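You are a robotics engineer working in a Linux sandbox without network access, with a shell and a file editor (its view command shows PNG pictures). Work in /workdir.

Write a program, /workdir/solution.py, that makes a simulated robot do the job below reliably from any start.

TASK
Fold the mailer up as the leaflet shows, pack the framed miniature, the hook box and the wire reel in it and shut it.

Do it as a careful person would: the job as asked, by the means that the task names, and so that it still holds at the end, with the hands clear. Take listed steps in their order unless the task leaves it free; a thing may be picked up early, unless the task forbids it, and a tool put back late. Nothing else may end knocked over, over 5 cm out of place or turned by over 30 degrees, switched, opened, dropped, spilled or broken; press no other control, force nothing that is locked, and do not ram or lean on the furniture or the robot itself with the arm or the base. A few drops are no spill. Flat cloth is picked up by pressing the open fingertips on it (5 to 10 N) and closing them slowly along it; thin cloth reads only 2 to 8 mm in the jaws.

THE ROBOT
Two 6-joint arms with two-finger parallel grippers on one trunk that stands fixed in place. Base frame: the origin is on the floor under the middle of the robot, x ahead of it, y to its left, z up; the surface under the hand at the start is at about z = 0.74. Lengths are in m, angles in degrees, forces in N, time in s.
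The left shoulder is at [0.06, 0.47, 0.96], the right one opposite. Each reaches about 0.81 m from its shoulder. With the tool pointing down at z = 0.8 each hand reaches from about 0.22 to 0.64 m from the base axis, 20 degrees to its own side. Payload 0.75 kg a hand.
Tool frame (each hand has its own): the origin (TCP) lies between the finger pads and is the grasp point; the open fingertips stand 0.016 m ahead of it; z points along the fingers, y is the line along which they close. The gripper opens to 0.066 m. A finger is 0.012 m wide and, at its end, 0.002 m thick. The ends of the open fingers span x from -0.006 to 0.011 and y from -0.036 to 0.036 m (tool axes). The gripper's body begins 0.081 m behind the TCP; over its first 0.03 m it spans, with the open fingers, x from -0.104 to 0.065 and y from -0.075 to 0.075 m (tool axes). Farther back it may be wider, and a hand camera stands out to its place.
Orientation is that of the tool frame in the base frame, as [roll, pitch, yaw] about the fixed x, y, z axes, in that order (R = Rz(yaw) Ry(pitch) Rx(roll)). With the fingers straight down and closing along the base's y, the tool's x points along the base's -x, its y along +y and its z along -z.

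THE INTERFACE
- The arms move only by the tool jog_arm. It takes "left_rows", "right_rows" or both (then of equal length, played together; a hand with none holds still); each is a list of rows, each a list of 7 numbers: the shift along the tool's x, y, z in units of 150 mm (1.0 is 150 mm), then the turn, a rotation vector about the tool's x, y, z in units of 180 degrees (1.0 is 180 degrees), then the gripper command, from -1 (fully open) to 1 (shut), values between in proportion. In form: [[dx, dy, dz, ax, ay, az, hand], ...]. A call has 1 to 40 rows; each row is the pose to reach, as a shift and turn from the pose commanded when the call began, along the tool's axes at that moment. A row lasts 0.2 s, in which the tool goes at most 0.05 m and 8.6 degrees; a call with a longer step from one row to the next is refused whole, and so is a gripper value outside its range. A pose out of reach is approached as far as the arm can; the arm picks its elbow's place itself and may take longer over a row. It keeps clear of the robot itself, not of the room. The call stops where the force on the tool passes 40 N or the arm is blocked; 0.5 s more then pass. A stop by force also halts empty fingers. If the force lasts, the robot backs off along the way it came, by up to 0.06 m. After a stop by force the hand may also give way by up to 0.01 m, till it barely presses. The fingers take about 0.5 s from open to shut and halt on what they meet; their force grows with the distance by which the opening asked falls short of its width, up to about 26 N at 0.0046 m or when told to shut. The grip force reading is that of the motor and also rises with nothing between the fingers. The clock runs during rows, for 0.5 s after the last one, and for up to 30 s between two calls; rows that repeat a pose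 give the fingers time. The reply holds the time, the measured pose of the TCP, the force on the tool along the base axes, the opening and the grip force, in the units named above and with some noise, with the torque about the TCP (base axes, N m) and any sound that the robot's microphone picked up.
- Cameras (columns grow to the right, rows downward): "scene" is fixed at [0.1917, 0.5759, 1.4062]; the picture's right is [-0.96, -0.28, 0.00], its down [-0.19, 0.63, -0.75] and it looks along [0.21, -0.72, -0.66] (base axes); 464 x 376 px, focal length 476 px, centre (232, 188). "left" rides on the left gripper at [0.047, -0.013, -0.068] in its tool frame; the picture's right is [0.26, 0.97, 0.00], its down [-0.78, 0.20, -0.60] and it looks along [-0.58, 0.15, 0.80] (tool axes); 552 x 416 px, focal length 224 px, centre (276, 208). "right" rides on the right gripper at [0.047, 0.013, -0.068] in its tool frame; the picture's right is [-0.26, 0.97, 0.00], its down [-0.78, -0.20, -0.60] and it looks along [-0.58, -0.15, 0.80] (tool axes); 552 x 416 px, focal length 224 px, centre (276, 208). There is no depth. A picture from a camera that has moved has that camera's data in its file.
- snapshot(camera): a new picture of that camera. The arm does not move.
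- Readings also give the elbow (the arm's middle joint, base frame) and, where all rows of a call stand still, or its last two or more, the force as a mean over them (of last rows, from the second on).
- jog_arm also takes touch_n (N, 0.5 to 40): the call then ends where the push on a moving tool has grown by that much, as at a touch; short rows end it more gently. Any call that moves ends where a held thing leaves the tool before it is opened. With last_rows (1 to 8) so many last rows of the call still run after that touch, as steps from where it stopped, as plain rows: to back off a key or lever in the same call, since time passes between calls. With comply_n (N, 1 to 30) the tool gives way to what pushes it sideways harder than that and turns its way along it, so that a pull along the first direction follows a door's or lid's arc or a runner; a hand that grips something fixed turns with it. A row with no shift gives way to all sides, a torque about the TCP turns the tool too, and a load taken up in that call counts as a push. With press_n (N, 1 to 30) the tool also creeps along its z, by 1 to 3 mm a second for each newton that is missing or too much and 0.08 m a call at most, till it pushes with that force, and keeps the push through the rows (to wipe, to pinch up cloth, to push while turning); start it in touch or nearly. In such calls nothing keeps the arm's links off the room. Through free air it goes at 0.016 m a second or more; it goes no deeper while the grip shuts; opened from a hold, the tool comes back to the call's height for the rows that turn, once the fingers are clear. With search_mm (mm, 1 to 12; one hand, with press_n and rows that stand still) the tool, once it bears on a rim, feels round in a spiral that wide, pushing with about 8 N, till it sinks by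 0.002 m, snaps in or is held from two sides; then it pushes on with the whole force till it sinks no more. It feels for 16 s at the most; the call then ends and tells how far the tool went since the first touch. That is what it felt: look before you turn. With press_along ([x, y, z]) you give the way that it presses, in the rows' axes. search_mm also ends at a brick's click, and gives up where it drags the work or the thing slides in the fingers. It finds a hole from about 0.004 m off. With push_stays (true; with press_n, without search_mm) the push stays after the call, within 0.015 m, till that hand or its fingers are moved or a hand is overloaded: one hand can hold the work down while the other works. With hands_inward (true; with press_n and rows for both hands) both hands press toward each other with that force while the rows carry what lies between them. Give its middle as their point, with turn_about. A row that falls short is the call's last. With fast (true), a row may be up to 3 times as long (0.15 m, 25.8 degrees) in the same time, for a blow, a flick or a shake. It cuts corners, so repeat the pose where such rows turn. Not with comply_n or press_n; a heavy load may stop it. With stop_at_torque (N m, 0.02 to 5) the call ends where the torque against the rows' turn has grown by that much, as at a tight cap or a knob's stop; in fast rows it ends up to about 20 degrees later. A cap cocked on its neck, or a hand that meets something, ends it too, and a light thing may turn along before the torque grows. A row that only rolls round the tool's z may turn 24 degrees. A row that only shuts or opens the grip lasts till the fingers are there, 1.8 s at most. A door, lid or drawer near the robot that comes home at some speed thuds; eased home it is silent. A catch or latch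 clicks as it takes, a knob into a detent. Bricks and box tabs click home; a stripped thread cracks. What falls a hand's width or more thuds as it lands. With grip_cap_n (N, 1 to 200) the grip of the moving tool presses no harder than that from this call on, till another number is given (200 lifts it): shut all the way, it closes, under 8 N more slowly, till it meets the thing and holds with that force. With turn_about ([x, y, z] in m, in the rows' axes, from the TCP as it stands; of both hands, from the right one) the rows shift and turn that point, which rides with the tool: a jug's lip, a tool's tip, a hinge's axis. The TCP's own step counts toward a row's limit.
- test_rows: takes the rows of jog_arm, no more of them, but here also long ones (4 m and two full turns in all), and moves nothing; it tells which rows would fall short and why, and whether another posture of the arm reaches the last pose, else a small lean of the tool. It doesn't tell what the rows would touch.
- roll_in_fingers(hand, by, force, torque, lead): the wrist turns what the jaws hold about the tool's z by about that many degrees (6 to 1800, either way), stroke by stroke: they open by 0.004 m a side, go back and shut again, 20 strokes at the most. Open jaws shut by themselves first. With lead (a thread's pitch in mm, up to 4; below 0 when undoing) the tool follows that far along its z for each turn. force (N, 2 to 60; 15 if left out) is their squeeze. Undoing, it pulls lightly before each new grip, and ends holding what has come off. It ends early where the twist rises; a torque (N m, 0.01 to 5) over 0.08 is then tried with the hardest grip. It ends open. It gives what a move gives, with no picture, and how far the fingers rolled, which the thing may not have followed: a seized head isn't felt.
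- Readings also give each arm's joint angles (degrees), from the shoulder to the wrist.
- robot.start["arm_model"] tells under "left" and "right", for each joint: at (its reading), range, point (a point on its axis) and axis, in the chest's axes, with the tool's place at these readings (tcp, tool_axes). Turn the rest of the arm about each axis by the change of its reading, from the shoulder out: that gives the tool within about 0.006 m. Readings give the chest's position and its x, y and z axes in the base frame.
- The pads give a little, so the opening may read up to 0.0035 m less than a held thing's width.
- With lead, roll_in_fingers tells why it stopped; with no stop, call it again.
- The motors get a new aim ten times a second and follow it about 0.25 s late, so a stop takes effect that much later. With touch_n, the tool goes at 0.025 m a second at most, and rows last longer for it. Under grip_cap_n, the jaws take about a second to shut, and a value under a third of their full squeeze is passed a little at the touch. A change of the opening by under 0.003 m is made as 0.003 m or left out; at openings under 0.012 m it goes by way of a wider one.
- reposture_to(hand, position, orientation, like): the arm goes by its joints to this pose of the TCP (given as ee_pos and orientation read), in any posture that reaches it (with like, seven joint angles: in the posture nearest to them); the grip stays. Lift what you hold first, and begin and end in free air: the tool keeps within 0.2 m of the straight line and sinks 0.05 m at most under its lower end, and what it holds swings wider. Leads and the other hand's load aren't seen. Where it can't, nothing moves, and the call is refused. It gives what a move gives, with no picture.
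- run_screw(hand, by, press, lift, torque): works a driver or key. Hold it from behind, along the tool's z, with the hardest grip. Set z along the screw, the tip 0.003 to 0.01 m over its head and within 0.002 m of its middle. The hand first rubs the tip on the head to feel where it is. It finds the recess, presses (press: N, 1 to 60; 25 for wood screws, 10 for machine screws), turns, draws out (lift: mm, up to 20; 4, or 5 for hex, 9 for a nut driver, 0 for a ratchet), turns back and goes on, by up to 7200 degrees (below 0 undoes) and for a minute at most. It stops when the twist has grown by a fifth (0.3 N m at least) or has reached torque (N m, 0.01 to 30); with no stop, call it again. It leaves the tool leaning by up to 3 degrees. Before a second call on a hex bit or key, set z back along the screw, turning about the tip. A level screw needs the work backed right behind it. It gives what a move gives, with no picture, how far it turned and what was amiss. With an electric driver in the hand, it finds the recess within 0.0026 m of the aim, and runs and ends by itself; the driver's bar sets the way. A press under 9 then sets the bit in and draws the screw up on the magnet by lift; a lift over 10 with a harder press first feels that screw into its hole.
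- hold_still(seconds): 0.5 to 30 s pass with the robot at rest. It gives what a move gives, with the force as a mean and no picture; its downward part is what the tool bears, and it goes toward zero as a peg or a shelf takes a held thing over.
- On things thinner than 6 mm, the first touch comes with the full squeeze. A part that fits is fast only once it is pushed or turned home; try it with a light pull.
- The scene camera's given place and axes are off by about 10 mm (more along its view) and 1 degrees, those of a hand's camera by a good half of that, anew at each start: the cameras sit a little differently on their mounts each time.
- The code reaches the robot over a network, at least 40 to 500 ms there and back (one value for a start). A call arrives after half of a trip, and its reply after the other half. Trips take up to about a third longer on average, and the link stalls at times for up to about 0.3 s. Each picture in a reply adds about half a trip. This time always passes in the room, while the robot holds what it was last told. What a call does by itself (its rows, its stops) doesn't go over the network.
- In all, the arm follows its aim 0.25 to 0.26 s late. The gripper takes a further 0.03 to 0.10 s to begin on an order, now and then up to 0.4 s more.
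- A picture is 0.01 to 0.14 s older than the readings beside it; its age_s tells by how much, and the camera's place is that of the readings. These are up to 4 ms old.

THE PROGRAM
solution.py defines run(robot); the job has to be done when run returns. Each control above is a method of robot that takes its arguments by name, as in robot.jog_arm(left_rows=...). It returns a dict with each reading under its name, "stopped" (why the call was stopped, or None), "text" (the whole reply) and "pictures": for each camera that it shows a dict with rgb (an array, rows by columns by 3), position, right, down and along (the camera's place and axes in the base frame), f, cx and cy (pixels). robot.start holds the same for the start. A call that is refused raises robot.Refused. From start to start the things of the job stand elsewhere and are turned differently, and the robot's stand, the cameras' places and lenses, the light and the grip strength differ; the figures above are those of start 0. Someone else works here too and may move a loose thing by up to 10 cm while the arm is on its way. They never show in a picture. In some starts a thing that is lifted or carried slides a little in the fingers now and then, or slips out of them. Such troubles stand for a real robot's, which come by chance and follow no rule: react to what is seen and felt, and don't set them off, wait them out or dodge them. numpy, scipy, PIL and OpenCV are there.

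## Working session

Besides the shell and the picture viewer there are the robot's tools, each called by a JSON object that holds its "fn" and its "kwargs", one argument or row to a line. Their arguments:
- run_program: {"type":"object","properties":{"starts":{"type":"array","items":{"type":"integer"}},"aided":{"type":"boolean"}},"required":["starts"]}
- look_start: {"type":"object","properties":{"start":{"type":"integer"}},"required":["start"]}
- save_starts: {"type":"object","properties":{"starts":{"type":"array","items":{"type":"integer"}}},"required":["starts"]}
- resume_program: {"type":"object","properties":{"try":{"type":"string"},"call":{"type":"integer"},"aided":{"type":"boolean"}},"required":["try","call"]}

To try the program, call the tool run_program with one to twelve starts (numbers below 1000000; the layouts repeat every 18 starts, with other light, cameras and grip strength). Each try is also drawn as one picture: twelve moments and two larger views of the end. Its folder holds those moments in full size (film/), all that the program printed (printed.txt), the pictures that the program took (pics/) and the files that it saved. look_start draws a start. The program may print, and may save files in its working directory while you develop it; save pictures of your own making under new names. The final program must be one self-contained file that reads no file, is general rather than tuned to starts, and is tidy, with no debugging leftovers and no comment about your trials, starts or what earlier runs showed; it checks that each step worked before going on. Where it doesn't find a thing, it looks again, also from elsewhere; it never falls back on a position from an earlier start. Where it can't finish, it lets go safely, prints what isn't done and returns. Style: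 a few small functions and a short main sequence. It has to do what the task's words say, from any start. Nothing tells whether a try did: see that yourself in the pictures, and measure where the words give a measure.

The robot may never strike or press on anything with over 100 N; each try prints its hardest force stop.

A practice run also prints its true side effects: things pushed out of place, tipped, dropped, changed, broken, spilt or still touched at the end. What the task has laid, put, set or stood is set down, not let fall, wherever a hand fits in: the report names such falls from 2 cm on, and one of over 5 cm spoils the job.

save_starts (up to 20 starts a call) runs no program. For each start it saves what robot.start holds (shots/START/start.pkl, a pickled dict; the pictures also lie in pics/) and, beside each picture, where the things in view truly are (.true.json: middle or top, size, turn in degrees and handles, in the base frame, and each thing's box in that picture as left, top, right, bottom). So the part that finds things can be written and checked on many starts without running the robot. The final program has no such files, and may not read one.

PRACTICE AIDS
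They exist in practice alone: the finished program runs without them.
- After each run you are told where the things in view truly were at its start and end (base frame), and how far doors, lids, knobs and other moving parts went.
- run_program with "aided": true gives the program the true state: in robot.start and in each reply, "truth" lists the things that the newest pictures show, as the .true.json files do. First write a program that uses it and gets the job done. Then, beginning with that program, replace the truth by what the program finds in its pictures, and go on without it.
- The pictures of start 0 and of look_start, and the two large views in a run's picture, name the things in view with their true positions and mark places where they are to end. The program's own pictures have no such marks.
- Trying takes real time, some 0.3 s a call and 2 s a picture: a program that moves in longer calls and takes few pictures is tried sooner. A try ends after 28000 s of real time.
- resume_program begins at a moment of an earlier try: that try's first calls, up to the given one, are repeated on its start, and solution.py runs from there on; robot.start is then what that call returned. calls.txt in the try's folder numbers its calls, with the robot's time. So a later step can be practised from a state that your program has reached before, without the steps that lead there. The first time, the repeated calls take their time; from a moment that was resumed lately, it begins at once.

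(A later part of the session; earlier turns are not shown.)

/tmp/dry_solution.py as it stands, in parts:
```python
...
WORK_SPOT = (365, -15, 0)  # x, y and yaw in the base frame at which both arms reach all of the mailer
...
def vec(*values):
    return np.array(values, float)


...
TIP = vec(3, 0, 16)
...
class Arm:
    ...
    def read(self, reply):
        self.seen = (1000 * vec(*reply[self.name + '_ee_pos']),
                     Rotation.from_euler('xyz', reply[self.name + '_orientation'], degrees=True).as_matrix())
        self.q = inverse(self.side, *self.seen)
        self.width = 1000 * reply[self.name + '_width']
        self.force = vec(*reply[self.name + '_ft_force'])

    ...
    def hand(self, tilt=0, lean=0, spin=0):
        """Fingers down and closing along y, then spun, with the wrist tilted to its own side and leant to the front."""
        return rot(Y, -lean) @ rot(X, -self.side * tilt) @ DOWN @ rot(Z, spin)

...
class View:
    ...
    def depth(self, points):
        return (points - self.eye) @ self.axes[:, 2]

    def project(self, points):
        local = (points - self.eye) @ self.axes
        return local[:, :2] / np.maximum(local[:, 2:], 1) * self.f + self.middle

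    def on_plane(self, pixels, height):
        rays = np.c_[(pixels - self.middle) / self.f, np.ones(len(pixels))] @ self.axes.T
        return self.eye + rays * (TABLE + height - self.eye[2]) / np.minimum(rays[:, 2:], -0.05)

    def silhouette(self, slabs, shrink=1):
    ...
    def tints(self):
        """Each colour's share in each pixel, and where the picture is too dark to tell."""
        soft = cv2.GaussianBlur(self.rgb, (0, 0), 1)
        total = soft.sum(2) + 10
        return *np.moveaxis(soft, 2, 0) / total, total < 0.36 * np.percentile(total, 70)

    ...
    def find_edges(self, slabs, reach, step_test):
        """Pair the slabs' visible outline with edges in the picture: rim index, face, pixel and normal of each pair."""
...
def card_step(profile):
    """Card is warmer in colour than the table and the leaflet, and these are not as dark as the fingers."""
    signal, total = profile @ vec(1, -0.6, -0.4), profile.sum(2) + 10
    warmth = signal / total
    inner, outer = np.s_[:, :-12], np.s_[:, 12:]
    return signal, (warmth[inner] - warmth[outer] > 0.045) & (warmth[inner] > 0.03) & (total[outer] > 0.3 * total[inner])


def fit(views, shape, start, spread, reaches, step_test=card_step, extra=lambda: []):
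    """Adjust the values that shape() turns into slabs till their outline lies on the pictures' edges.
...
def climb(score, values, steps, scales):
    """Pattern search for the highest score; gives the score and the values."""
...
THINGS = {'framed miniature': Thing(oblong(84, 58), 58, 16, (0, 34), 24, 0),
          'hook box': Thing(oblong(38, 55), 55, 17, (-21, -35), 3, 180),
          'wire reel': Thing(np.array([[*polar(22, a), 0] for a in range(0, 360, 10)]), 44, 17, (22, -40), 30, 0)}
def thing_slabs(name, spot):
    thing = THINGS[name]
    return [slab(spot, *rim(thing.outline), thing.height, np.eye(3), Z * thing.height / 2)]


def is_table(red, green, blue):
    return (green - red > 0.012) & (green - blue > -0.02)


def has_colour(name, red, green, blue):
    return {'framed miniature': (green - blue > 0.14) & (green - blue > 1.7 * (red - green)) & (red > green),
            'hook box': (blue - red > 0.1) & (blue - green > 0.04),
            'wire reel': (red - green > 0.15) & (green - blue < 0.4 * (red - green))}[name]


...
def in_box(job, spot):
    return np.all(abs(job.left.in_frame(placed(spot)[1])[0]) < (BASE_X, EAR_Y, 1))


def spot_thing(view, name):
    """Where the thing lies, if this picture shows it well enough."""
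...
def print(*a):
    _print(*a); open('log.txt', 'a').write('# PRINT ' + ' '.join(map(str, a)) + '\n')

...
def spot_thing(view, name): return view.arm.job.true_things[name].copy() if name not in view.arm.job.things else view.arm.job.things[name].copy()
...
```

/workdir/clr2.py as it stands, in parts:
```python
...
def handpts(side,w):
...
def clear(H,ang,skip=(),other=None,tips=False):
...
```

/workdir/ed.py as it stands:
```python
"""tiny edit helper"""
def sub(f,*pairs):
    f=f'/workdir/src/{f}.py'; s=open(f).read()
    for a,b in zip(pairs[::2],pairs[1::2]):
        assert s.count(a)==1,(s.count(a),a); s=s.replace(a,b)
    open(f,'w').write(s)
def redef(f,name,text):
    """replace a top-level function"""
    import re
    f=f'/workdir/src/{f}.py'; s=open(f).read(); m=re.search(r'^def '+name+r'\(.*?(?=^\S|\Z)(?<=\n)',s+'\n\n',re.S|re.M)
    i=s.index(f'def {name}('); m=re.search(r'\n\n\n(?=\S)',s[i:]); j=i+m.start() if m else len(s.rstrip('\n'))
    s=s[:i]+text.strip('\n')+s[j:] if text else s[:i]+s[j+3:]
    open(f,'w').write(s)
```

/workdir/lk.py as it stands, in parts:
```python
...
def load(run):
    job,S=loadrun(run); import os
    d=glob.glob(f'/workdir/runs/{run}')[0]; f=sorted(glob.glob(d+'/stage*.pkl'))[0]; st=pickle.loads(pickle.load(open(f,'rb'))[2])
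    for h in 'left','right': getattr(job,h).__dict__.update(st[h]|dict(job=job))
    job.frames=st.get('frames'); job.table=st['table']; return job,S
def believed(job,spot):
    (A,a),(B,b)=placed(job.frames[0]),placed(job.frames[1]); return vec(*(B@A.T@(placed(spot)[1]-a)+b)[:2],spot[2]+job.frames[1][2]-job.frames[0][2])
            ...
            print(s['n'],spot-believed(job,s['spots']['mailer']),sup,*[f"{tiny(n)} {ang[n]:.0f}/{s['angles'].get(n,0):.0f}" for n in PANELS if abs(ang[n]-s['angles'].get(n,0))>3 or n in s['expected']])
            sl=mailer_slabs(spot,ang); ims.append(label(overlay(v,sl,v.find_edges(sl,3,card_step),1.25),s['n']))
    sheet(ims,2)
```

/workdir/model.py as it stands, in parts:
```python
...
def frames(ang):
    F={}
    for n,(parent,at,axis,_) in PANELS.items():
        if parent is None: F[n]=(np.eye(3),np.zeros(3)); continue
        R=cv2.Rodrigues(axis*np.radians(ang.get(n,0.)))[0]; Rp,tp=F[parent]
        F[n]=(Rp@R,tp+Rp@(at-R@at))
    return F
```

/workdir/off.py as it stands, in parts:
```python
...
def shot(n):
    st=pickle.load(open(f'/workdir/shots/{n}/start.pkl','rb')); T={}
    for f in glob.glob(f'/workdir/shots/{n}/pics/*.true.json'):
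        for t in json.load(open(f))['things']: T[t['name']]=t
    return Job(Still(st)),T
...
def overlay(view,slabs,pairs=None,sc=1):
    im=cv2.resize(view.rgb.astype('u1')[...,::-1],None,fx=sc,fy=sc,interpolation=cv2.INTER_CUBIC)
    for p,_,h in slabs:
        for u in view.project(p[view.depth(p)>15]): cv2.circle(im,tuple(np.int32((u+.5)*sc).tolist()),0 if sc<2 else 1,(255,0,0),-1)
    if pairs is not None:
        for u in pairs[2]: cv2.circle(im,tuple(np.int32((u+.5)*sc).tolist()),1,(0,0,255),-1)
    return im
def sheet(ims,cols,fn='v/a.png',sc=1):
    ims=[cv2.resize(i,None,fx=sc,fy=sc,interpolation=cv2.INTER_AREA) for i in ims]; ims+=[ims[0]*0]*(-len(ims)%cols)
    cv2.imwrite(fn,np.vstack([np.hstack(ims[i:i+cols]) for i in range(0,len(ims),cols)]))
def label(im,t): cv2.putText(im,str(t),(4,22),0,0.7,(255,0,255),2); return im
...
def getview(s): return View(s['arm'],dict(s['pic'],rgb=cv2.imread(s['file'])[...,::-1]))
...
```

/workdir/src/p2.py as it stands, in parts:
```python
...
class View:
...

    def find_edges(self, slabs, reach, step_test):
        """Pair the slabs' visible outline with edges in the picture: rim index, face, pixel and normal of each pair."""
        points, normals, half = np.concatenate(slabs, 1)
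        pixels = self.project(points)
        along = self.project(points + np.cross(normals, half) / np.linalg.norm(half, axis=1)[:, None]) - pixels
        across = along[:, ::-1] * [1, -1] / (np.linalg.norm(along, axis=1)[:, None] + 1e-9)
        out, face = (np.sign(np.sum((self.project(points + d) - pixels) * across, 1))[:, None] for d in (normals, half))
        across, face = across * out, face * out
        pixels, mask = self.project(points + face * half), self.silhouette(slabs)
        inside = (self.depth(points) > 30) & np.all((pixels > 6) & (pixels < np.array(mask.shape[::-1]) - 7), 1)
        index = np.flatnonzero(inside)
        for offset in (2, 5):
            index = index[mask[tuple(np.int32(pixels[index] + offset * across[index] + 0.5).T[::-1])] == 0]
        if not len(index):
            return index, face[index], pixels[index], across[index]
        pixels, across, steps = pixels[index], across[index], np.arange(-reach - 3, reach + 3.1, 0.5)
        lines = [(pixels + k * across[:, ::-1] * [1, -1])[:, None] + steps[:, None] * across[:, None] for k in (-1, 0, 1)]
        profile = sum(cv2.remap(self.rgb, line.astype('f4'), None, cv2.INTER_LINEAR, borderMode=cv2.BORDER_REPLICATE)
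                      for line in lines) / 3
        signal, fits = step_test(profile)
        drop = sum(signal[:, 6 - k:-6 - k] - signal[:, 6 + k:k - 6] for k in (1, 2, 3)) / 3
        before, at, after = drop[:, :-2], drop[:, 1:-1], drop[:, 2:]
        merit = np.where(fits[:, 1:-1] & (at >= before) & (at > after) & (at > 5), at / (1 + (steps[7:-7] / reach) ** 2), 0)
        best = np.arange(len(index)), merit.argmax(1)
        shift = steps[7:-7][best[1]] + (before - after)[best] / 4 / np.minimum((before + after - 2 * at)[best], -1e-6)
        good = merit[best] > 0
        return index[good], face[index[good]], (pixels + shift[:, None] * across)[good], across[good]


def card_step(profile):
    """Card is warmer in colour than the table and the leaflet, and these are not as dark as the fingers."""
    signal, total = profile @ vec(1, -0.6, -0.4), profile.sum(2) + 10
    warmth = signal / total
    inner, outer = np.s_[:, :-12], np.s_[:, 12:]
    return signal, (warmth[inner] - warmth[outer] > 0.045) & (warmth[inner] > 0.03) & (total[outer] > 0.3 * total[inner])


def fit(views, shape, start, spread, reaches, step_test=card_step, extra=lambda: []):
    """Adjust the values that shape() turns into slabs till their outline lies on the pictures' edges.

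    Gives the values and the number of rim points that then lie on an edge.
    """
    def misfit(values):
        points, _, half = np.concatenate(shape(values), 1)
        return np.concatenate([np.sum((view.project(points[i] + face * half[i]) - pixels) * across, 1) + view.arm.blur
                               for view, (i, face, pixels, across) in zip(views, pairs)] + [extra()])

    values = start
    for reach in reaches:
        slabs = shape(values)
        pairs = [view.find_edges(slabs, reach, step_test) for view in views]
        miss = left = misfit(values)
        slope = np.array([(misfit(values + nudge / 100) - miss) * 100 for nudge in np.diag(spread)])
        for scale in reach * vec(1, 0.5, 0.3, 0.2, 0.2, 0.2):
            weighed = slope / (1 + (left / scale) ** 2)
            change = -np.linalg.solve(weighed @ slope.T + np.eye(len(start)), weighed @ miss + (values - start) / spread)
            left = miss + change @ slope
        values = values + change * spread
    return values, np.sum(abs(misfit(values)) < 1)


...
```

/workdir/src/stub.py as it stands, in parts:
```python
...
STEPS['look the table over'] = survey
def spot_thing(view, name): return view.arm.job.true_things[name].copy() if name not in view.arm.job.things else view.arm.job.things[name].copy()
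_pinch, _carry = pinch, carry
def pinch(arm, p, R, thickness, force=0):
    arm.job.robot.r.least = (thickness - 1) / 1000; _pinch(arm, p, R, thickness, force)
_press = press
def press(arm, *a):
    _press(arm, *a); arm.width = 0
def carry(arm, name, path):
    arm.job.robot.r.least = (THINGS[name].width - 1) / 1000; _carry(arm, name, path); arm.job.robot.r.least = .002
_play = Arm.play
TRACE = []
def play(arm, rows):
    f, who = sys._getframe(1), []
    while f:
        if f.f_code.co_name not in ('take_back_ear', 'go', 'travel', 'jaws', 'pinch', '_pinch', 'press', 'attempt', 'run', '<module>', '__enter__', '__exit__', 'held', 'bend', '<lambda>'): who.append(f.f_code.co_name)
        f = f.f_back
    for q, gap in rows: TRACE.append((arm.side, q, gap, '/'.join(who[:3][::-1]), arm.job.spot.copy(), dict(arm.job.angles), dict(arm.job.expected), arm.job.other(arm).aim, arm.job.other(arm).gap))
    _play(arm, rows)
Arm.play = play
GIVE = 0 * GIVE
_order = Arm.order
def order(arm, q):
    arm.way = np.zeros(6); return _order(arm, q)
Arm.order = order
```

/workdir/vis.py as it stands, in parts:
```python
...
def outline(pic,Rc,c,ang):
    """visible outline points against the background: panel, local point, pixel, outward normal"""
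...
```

```bash
cd /workdir; cat clr2.py
```

```text
"""clearance of the hand's parts along a dry-run trace"""
exec(open('/workdir/off.py').read())
from scipy.spatial import cKDTree
from functools import lru_cache
def loft(secs,st=4.):
    P=[]
    for (d0,*a),(d1,*b) in zip(secs,secs[1:]):
        for t in np.linspace(0,1,int(np.ceil((d1-d0)/st))+1):
            x0,x1,y0,y1=np.array(a)*(1-t)+np.array(b)*t; d=d0+(d1-d0)*t
            xs=np.linspace(x0,x1,int(abs(x1-x0)/st)+2); ys=np.linspace(y0,y1,int(abs(y1-y0)/st)+2)
            for i,x in enumerate(xs):
                for j,y in enumerate(ys):
                    if t in (0,1) or i in (0,len(xs)-1) or j in (0,len(ys)-1): P.append((x,y,16-d))
    return np.array(P)
@lru_cache(None)
def handpts(side,w):
    H={}; w=w/2
    for n,s in (('f+',1),('f-',-1)):
        P=loft([(0,-2,8,w,w+2),(30,-15,19,w+1,w+19),(58,-28,29,w+4,w+29),(65,-23,23,w+4,w+29),(85,-23,23,w+6,w+30)],4.)*[1,s,1]
        H['tip'+n[1]]=P[P[:,2]>0]; H[n]=P[P[:,2]<=0]
    c=-13*side
    H['rail']=loft([(85,-25,25,-76,76),(109,-25,25,-76,76)],6.); H['cam']=loft([(82,40,68,c-11,c+11),(105,25,68,c-11,c+11)],5.)
    H['motor']=loft([(109,-43,20,-22,22),(150,-43,20,-24,24),(235,-40,35,-38,38)],8.); H['brk']=loft([(112,-104,-43,-22,22),(152,-104,-43,-22,22)],7.)
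    return H
def cloud(side,q,gap,spot):
    p,R=forward(side,q); A,o=placed(spot); H={n:(P@R.T+p-o)@A for n,P in handpts(side,round(gap)).items()}
    pts,ax,_=links(q); sh=vec(60,470*side,960); el,wr=pts[2]+sh,pts[3]+sh; a=unit(el-wr); u=unit(np.cross(a,Z+.01)); v=np.cross(a,u)
    H['fore']=(np.array([wr+(el-wr)*t+33*(np.cos(f)*u+np.sin(f)*v) for t in np.linspace(0,1,20) for f in np.linspace(0,6.28,12)])-o)@A
    return H
def pdist(P,name,F):
    R,t=F[name]; L=(P-t)@R; Q=PANELS[name].outline[:,:2]; E=np.roll(Q,-1,0)-Q
    D=L[:,None,:2]-Q; s=np.clip((D*E).sum(2)/(E*E).sum(1),0,1); de=np.linalg.norm(D-s[...,None]*E,axis=2).min(1)
    ins=((E[:,0]*D[...,1]-E[:,1]*D[...,0])>=0).all(1)
    return np.hypot(np.where(ins,0,de),np.maximum(abs(L[:,2])-1.5,0))
def clear(H,ang,skip=(),other=None,tips=False):
    F=panel_frames(ang); out=[]
    for n,P in H.items():
        if n[:3]=='tip' and not tips: continue
        if n[:3]!='tip' and n[0]!='f' or n=='fore': out.append((P[:,2].min(),n,'table'))
        for m in PANELS:
            if m not in skip: out.append((pdist(P,m,F).min(),n,m))
    if other is not None:
        for k,Q in other.items():
            T=cKDTree(Q)
            for n,P in H.items(): out.append((T.query(P[::2],distance_upper_bound=60)[0].min(),n,'other '+k))
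    return sorted(out)
def show(o,k=3): return '; '.join(f'{a}-{b} {d:.0f}' for d,a,b in o[:k])
def drawing(Hs,ang,sc=1.1,views=((0,1),(1,2),(0,2)),size=(480,420)):
    F=panel_frames(ang); T=[]
    for a,b in views:
        im=np.full((*size,3),255,'u1'); f=lambda P:np.int32(np.c_[size[1]/2+P[:,a]*sc*(-1 if a==1 else 1),(size[0]/2 if b==1 else size[0]-20)-P[:,b]*sc])
        for H,c in zip(Hs,((200,120,0),(0,0,220),(0,150,0),(150,0,150))):
            for P in H.values(): cv2.polylines(im,[cv2.convexHull(f(P))],True,c,1,cv2.LINE_AA)
        for n,(R,t) in F.items(): cv2.polylines(im,[f(PANELS[n].outline@R.T+t)],True,(0,0,0),1,cv2.LINE_AA)
        T.append(im)
    return np.hstack(T)
if __name__=='__main__':
    T=pickle.load(open(f'/tmp/fk/trace{sys.argv[1]}.pkl','rb')); last=None; acc={}
    def flush():
        o=sorted((d,*k) for k,d in acc.items() if d<(25 if k[1].startswith('other') else 8))
        if o: print(last,show(o,6))
    for side,q,gap,who,spot,ang,exp,oq,og in T[::2]:
        if len(sys.argv)>2 and not any(k in who for k in sys.argv[2:]): continue
        if (who,side)!=last: flush(); acc={}; last=who,side
        H=cloud(side,q,gap,spot); free='park' in who
        for d,a,b in clear(H,ang|exp if free else ang,skip=() if free else exp,other=cloud(-side,oq,og,spot),tips=free): acc[a,b]=min(d,acc.get((a,b),99))
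    flush()
```

```bash
cd /workdir; cat > v/place.py <<'E'
src=open('/workdir/clr2.py').read().split("if __name__")[0]; exec(src)
job,T=shot(0); job.spot=vec(*WORK_SPOT); arm=job.right
BOX={'front':90,'back':90}
for s in 'left','right': BOX|={f'{s} outer wall':90,f'{s} wall top':80,f'{s} inner wall':99,f'{s} front ear':90,f'{s} back ear':90}
def C(p,R,gap,side=-1):
    H={n:(P-TIP)@R.T+p for n,P in handpts(side,gap).items()}
    return H
if __name__=='__main__':
  for spin in (0,180):
    print('spin',spin)
    for x in (-26,-20,-10,0,10,20,26):
        o=[]
        for lean in range(-8,44,4):
            R=arm.hand(0,lean,spin); c=[d for d in clear(C(vec(x+6*np.tan(np.radians(lean)),-34,4),R,52),BOX) if 'wall' not in d[2] and d[2] not in('base','table') and 'ear' not in d[2]][0]
            o.append(f'{lean}:{c[0]:.0f}{c[1][0]}{c[2][0]}')
        print(x,*o)
E
python3 v/place.py
```

```text
spin 0
-26 -8:0bl -4:0bl 0:0bl 4:0bl 8:0bl 12:0bl 16:0ff 20:0ff 24:0ff 28:0ff 32:0ff 36:0ff 40:0ff
-20 -8:0bl -4:0bl 0:0bl 4:0bl 8:0bl 12:0bl 16:0bl 20:0ff 24:0ff 28:0ff 32:0ff 36:0ff 40:0ff
-10 -8:0bl -4:0bl 0:1bl 4:0bl 8:0bl 12:0bl 16:0bl 20:0bl 24:0ff 28:0ff 32:0ff 36:0ff 40:0ff
0 -8:0ml -4:0bl 0:0bl 4:0bl 8:0bl 12:0bl 16:0bl 20:0bl 24:0bl 28:2ff 32:0ff 36:0ff 40:0ff
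10 -8:0ml -4:0ml 0:0ml 4:0bl 8:0bl 12:0bl 16:0bl 20:0bl 24:0bl 28:0bl 32:3rf 36:0rf 40:0ff
20 -8:0fb -4:0fb 0:0mt 4:0ml 8:0bl 12:0bl 16:0bl 20:0bl 24:0bl 28:0bl 32:0bl 36:0cf 40:0rf
26 -8:0fb -4:0fb 0:0fb 4:0fb 8:0bl 12:0bl 16:0bl 20:0bl 24:0bl 28:0bl 32:0bl 36:0cf 40:0cf
spin 180
-26 -8:0cl -4:0ff 0:0ff 4:0ff 8:0ff 12:0ff 16:0ff 20:0ff 24:0ff 28:0ff 32:0ff 36:0ff 40:0ff
-20 -8:0cl -4:1cl 0:2ff 4:0ff 8:0ff 12:0ff 16:0ff 20:0ff 24:0ff 28:0ff 32:0ff 36:0ff 40:0ff
-10 -8:0cl -4:0cl 0:0cl 4:3cl 8:5ff 12:1ff 16:0ff 20:0ff 24:0ff 28:0ff 32:0ff 36:0ff 40:0ff
0 -8:0cl -4:0cl 0:0cl 4:0cl 8:0cl 12:5cl 16:8ff 20:5ff 24:0ff 28:0ff 32:0ff 36:0ff 40:0ff
10 -8:0cl -4:0cl 0:0cl 4:0cl 8:0cl 12:0cl 16:1cl 20:7cl 24:8rf 28:2rf 32:0ff 36:0ff 40:0ff
20 -8:0fb -4:0cl 0:0cl 4:0cl 8:0cl 12:0cl 16:0cl 20:0cl 24:4cl 28:10cl 32:5rf 36:1rf 40:0rf
26 -8:0fb -4:0cl 0:0cl 4:0cl 8:0cl 12:0cl 16:0cl 20:0cl 24:0cl 28:4cl 32:10rf 36:4rf 40:0rf
```

```bash
cd /workdir; grep -A200 "===== 7" runs/055_start12/log.txt | sed -E 's/ t[0-9]+ / /; s/ F\[[-0-9]+,[-0-9]+,[-0-9]+\] w/ w/' | grep -vE "park|snap" | cut -c1-120 | sed -n '1,48p'; python3 - <<'E'
import pickle,numpy as np
np.set_printoptions(precision=0,suppress=True)
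S=pickle.load(open('/workdir/runs/055_start12/shots.pkl','rb'))
for s in S:
    if 'hover' in s['who'] or 'search' in s['who']: print(s['n'],s['who'],s['belief'][2].get('hook box'),s['spots'].get('hook box'))
E
```

```text
# ===== 7 pack the things
464 pack/hover/travel L[105,297,149] e[-1,1,-1] w66 
465 pack/hover/travel L[106,297,77] e[0,0,-2] w66 
468 pack/carry/go L[105,295,24] e[0,0,-2] w66 F[117,390,-126,8,0]
469 pack/carry/go L[104,295,1] e[-1,0,-3] w66 
470 pack/carry/jaws L[105,295,1] e[-1,0,-3] w61 
471 pack/carry/jaws L[106,294,1] e[0,-1,-3] w0 
# PRINT 7 TROUBLE the framed miniature is not in the fingers
472 let_go/draw_back/go L[106,294,1] e[1,-2,-3] w0 
473 let_go/draw_back/go L[87,273,66] e[0,0,-2] w0 
476 let_go/draw_back/go R[-61,-203,174] e[-1,-2,-1] w66 
477 let_go/draw_back/jaws R[-61,-203,174] e[-1,-2,-1] w66 
478 let_go/draw_back/go R[-64,-230,238] e[0,0,-1] w66 
481 pack/hover/travel L[106,295,149] e[1,0,-1] w66 
482 pack/hover/travel L[106,295,76] e[0,0,-3] w66 
489 search_thing/overview/travel L[113,277,209] e[0,0,-1] w66 
494 pack/hover/travel L[117,394,148] e[1,1,-2] w66 
495 pack/hover/travel L[116,394,77] e[0,0,-2] w66 
502 search_thing/overview/travel L[114,278,209] e[1,0,-1] w66 
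507 pack/hover/travel L[117,394,148] e[0,1,-2] w66 
508 pack/hover/travel L[116,394,77] e[0,1,-2] w66 
515 search_thing/overview/travel L[114,279,208] e[1,2,-2] w66 
520 pack/hover/travel L[117,393,149] e[1,0,-1] w66 
521 pack/hover/travel L[116,395,77] e[0,1,-2] w66 
524 pack/carry/go L[115,392,24] e[0,0,-2] w66 
525 pack/carry/go L[114,392,1] e[-1,0,-3] w66 
526 pack/carry/jaws L[115,391,1] e[0,-1,-3] w61 
527 pack/carry/jaws L[115,391,1] e[0,-1,-3] w57 
528 pack/carry/go L[115,392,39] e[0,-1,-3] w57 F[118,391,-126,46,1]
529 pack/carry/go L[-18,255,40] e[-1,0,-2] w57 F[-16,255,180,46,0]
530 pack/carry/go L[2,35,89] e[-1,1,-3] w57 F[3,33,180,94,0]
531 pack/carry/go L[1,34,27] e[-2,0,-3] w57 F[2,33,179,32,0]
532 pack/carry/go L[1,34,6] e[-2,0,-1] w57 F[2,33,180,11,0]
533 pack/carry/jaws L[1,33,5] e[-2,-1,-2] w65 front=89
534 pack/carry/go L[2,33,105] e[-1,-1,-2] w65 
537 pack/hover/travel R[58,-422,149] e[0,0,-1] w66 
538 pack/hover/travel R[58,-422,78] e[-1,-1,-1] w66 
545 search_thing/overview/travel R[129,-262,209] e[0,0,-1] w66 
548 search_thing/overview/travel R[110,-313,208] e[-1,0,-2] w66 
551 search_thing/overview/travel R[-39,-327,209] e[0,0,-1] w66 
554 search_thing/overview/travel R[33,-395,209] e[0,0,-1] w66 
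559 pack/hover/travel R[58,-423,150] e[0,-1,0] w66 
560 pack/hover/travel R[58,-422,78] e[0,0,-1] w66 
567 search_thing/overview/travel R[129,-263,208] e[0,-1,-2] w66 
570 search_thing/overview/travel R[110,-313,209] e[-1,0,-1] w66 
575 pack/hover/travel R[54,-426,150] e[-1,0,0] w66 
576 pack/hover/travel R[54,-427,78] e[0,-2,-1] w66 
583 search_thing/overview/travel R[129,-262,209] e[0,0,-1] w66 
467 pack/hover/snap [ 425. -427.   40.] [ 426. -427.  130.    8.    0.]
484 pack/hover/snap [ 425. -427.   40.] [ 426. -427.  130.    8.    0.]
488 hover/search_thing/snap [ 425. -427.   40.] [ 426. -427.  130.    8.    0.]
491 search_thing/overview/snap [ 425. -427.   40.] [ 426. -427.  130.    8.    0.]
497 pack/hover/snap [ 425. -427.   40.] [ 426. -427.  130.    8.    0.]
501 hover/search_thing/snap [ 425. -427.   40.] [ 426. -427.  130.    8.    0.]
504 search_thing/overview/snap [ 425. -427.   40.] [ 426. -427.  130.    8.    0.]
510 pack/hover/snap [ 425. -427.   40.] [ 426. -427.  130.    8.    0.]
514 hover/search_thing/snap [ 425. -427.   40.] [ 426. -427.  130.    8.    0.]
517 search_thing/overview/snap [ 425. -427.   40.] [ 426. -427.  130.    8.    0.]
523 pack/hover/snap [ 425. -427.   40.] [ 426. -427.  130.    8.    0.]
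540 pack/hover/snap [ 425. -427.   40.] [ 426. -427.  130.    8.    0.]
544 hover/search_thing/snap None [ 426. -427.  130.    8.    0.]
547 search_thing/overview/snap None [ 426. -427.  130.    8.    0.]
550 search_thing/overview/snap None [ 426. -427.  130.    8.    0.]
553 search_thing/overview/snap None [ 426. -427.  130.    8.    0.]
556 search_thing/overview/snap None [ 426. -427.  130.    8.    0.]
562 pack/hover/snap [ 425. -427.   40.] [ 426. -427.  130.    8.    0.]
566 hover/search_thing/snap None [ 426. -427.  130.    8.    0.]
569 search_thing/overview/snap None [ 426. -427.  130.    8.    0.]
572 search_thing/overview/snap None [ 426. -427.  130.    8.    0.]
578 pack/hover/snap [ 420. -431.   39.] [ 426. -427.  130.    8.    0.]
582 hover/search_thing/snap None [ 426. -427.  130.    8.    0.]
585 search_thing/overview/snap None [ 426. -427.  130.    8.    0.]
588 search_thing/overview/snap None [ 426. -427.  130.    8.    0.]
591 search_thing/overview/snap None [ 426. -427.  130.    8.    0.]
594 search_thing/overview/snap None [ 426. -427.  130.    8.    0.]
600 pack/hover/snap [ 425. -427.   40.] [ 426. -427.  130.    8.    0.]
604 hover/search_thing/snap None [ 426. -427.  130.    8.    0.]
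607 search_thing/overview/snap None [ 426. -427.  130.    8.    0.]
610 search_thing/overview/snap None [ 426. -427.  130.    8.    0.]
613 search_thing/overview/snap None [ 426. -427.  130.    8.    0.]
616 search_thing/overview/snap None [ 426. -427.  130.    8.    0.]
622 pack/hover/snap [ 425. -427.   40.] [ 426. -427.  130.    8.    0.]
626 hover/search_thing/snap None [ 426. -427.  130.    8.    0.]
629 search_thing/overview/snap None [ 426. -427.  130.    8.    0.]
632 search_thing/overview/snap None [ 426. -427.  130.    8.    0.]
635 search_thing/overview/snap None [ 426. -427.  130.    8.    0.]
638 search_thing/overview/snap None [ 426. -427.  130.    8.    0.]
644 pack/hover/snap [ 425. -427.   40.] [ 426. -427.  130.    8.    0.]
648 hover/search_thing/snap None [ 426. -427.  130.    8.    0.]
651 search_thing/overview/snap None [ 426. -427.  130.    8.    0.]
654 search_thing/overview/snap None [ 426. -427.  130.    8.    0.]
657 search_thing/overview/snap None [ 426. -427.  130.    8.    0.]
660 search_thing/overview/snap None [ 426. -427.  130.    8.    0.]
666 pack/hover/snap [ 425. -427.   40.] [ 426. -427.  130.    8.    0.]
670 hover/search_thing/snap None [ 426. -427.  130.    8.    0.]
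673 search_thing/overview/snap None [ 426. -427.  130.    8.    0.]
676 search_thing/overview/snap None [ 426. -427.  130.    8.    0.]
679 search_thing/overview/snap None [ 426. -427.  130.    8.    0.]
682 search_thing/overview/snap None [ 426. -427.  130.    8.    0.]
688 pack/hover/snap [ 424. -427.   40.] [ 426. -427.  130.    8.    0.]
692 hover/search_thing/snap None [ 426. -427.  130.    8.    0.]
695 search_thing/overview/snap None [ 426. -427.  130.    8.    0.]
698 search_thing/overview/snap None [ 426. -427.  130.    8.    0.]
701 search_thing/overview/snap None [ 426. -427.  130.    8.    0.]
704 search_thing/overview/snap None [ 426. -427.  130.    8.    0.]
```

```bash
cd /workdir; cat > th.py <<'E'
"""th.py RUN name n1 n2..: redo spot_thing offline"""
exec(open('/workdir/lk.py').read().split("if __name__")[0])
if __name__=='__main__':
    job,S=load(sys.argv[1]); ims=[]
    for s in S:
        if str(s['n']) in sys.argv[2:]:
            v=getview(s); job.spot=s['belief'][0]; name=min(THINGS,key=lambda n:np.linalg.norm(s['spots'][n][:2]-v.eye[:2]) if n in s['spots'] else 1e9)
            t=s['spots'][name]; true=believed(job,t[:3])+(0,0,90*(name=='hook box')); sp=spot_thing(v,name); print(s['n'],name,sp,true)
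            sl=thing_slabs(name,true if sp is None else sp); ims.append(label(overlay(v,sl,v.find_edges(sl,3,thing_step),1.25),s['n']))
    sheet(ims,2)
E
python3 th.py 055_start12 497 510 540 578
```

```text
497 framed miniature None [ 507.1  381.7 -128.3]
510 framed miniature None [ 507.1  381.7 -128.3]
540 hook box None [ 421.1 -426.9  219.7]
578 hook box None [ 421.1 -426.9  219.7]
```

View /workdir/v/a.png

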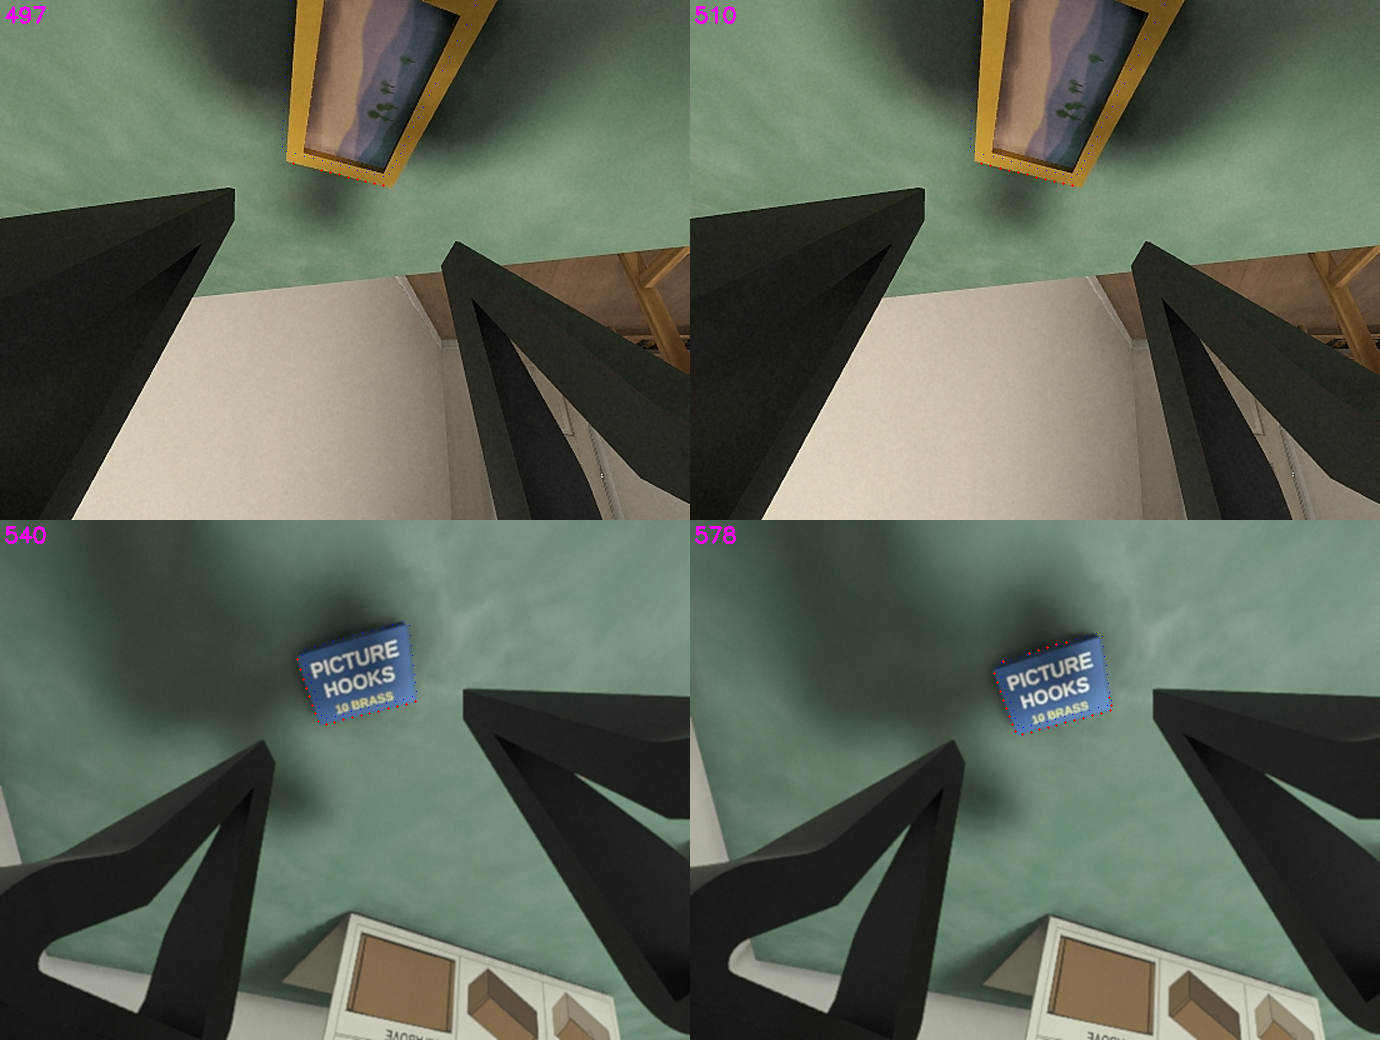

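```bash
cd /workdir; python3 - <<'E'
from ed import *
redef('p2','thing_step','')
redef('p2','spot_thing','''
def spot_thing(view, name):
    """Where the thing lies, if this picture shows all of it; of a place in the box, only that it is there."""
    thing, (*tints, dark) = THINGS[name], view.tints()
    coloured, table = np.uint8(has_colour(name, *tints) & ~dark), is_table(*tints)
    votes = np.select([coloured > 0, dark, table], [1, 0, -1], 0.6).astype('f4')
    patches = cv2.findContours(cv2.morphologyEx(coloured, cv2.MORPH_CLOSE, np.ones((5, 5))), cv2.RETR_EXTERNAL,
                               cv2.CHAIN_APPROX_NONE)[0]
    area, found = cv2.contourArea(thing.outline[:, :2].astype('f4')), []
    for patch in sorted(patches, key=len)[-8:]:
        points = view.on_plane(patch[:, 0], thing.height)
        middle, size, yaw = cv2.minAreaRect(points[:, :2].astype('f4'))
        if not 0.3 < size[0] * size[1] / area < 2.5 or np.linalg.norm(points[0] - view.eye) > 450:
            continue
        if in_box(view.arm.job, (*middle, 0)):
            found += [(0.6, vec(*middle, 0))] if cv2.contourArea(patch) > 60 and name != 'framed miniature' else []
            continue
        score, spot = max((climb(lambda spot: np.sum(votes * view.silhouette(thing_slabs(name, spot))), vec(*middle, yaw + turn),
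                                 vec(1, 1, 2), (4, 2, 1, 0.5)) for turn in (0, 90)), key=lambda r: r[0])
        inside = view.silhouette(thing_slabs(name, spot))
        ring = cv2.dilate(inside, np.ones((11, 11))) > cv2.dilate(inside, np.ones((5, 5)))
        if not ring[[0, -1]].any() and not ring[:, [0, -1]].any() and table[ring].mean() > 0.5:
            found.append((score / inside.sum(), spot))
    match, spot = max(found, key=lambda r: r[0], default=(0, None))
    if DEBUG is not None: DEBUG.append(match)
    return spot if match >= 0.4 else None
''')
sub('p2','def fit(views, shape, start, spread, reaches, step_test=card_step, extra','def fit(views, shape, start, spread, reaches, extra',
 'view.find_edges(slabs, reach, step_test) for','view.find_edges(slabs, reach) for','def find_edges(self, slabs, reach, step_test)','def find_edges(self, slabs, reach)','step_test(profile)\n        drop','card_step(profile)\n        drop')
E
sed -i 's/,card_step)/)/' lk.py; sed -i 's/v.find_edges(sl,3,thing_step)/None/' th.py
cat > v/ev_things.py <<'E'
exec(open('/workdir/lk.py').read().split("if __name__")[0])
DEBUG=[]; OUT=[]
for run in sys.argv[1:]:
    job,S=load(run)
    for s in S:
        if not any(k in s['who'] for k in ('overview','hover','search')) and s['n']%4: continue
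        v=getview(s); job.spot=s['belief'][0] if s['n']>115 else job.frames[1]
        for name in THINGS:
            t=S[-1]['spots'][name] if name not in s['spots'] else s['spots'][name]
            true=believed(job,t[:3])+(0,0,90*(name=='hook box')); sl=thing_slabs(name,true); px=v.project(sl[0][0]); m=v.silhouette(sl)
            vis=(v.depth(sl[0][0])>20).all() and (px>8).all() and (px<(544,408)).all() and v.tints()[3][m>0].mean()<.15 and np.linalg.norm(sl[0][0][0]-v.eye)<420
            sp=spot_thing(v,name); e=None if sp is None else np.r_[(sp-true)[:2],0 if name=='wire reel' else (sp[2]-true[2]+90)%180-90]
            OUT.append((run,s['n'],s['who'],name,vis,in_box(job,true),DEBUG[-1],e,np.linalg.norm(sl[0][0][0]-v.eye)))
pickle.dump(OUT,open('v/things.pkl','wb'))
E
cat > v/ev_things2.py <<'E'
import pickle,numpy as np
np.set_printoptions(precision=1,suppress=True)
O=pickle.load(open('/workdir/v/things.pkl','rb'))
for name in ('framed miniature','hook box','wire reel'):
    o=[x for x in O if x[3]==name and not x[5]]; vis=[x for x in o if x[4]]; got=[x for x in o if x[7] is not None]
    print(name,len(vis),'visible; missed',[(x[0][3:],x[1],round(x[6],2)) for x in vis if x[7] is None][:14])
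    E=np.array([(np.linalg.norm(x[7][:2]),abs(x[7][2])) for x in got]); print('  n',len(got),'err pct50/90',np.percentile(E,(50,90),0).T.ravel(),'match',np.percentile([x[6]*100 for x in got],(1,10,50)))
    print('  bad',[(x[0][3:],x[1],int(x[6]*100),x[7].round().astype(int).tolist()) for x in got if np.linalg.norm(x[7][:2])>9 or abs(x[7][2])>10][:12])
    print('  hover',[x[7].round().astype(int).tolist() for x in got if x[2].endswith('hover/snap') and x[8]<220][:14])
E
time python3 v/ev_things.py 055_start0 055_start6 055_start12 055_start15 057_start14 057_start5 057_start7; python3 v/ev_things2.py
```

```text
framed miniature 36 visible; missed [('_start0', 20, 0), ('_start0', 59, np.float64(0.38)), ('_start6', 468, 0), ('_start12', 62, 0), ('_start5', 62, 0)]
  n 41 err pct50/90 [3.1 5.  0.7 2.8] match [42.8 50.6 62.8]
  bad [('_start12', 104, 55, [0, 11, 3])]
  hover [[-2, 2, 1]]
hook box 53 visible; missed []
  n 74 err pct50/90 [2.8 4.2 0.6 2.2] match [42.6 52.5 65.5]
  bad []
  hover [[1, 3, 0], [2, 1, 2], [1, -1, 0], [2, -1, 0], [1, -1, 0], [1, -1, 0], [1, -1, -1], [2, -1, 0], [1, -1, 0], [1, -1, 0]]
wire reel 77 visible; missed [('_start12', 572, 0), ('_start5', 8, 0), ('_start5', 44, 0)]
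  n 86 err pct50/90 [2.4 4.1 0.  0. ] match [44.5 62.1 75.9]
  bad []
  hover [[0, 1, 0], [1, 2, 0]]
real	0m26.835s
user	0m25.979s
sys	0m0.869s
```

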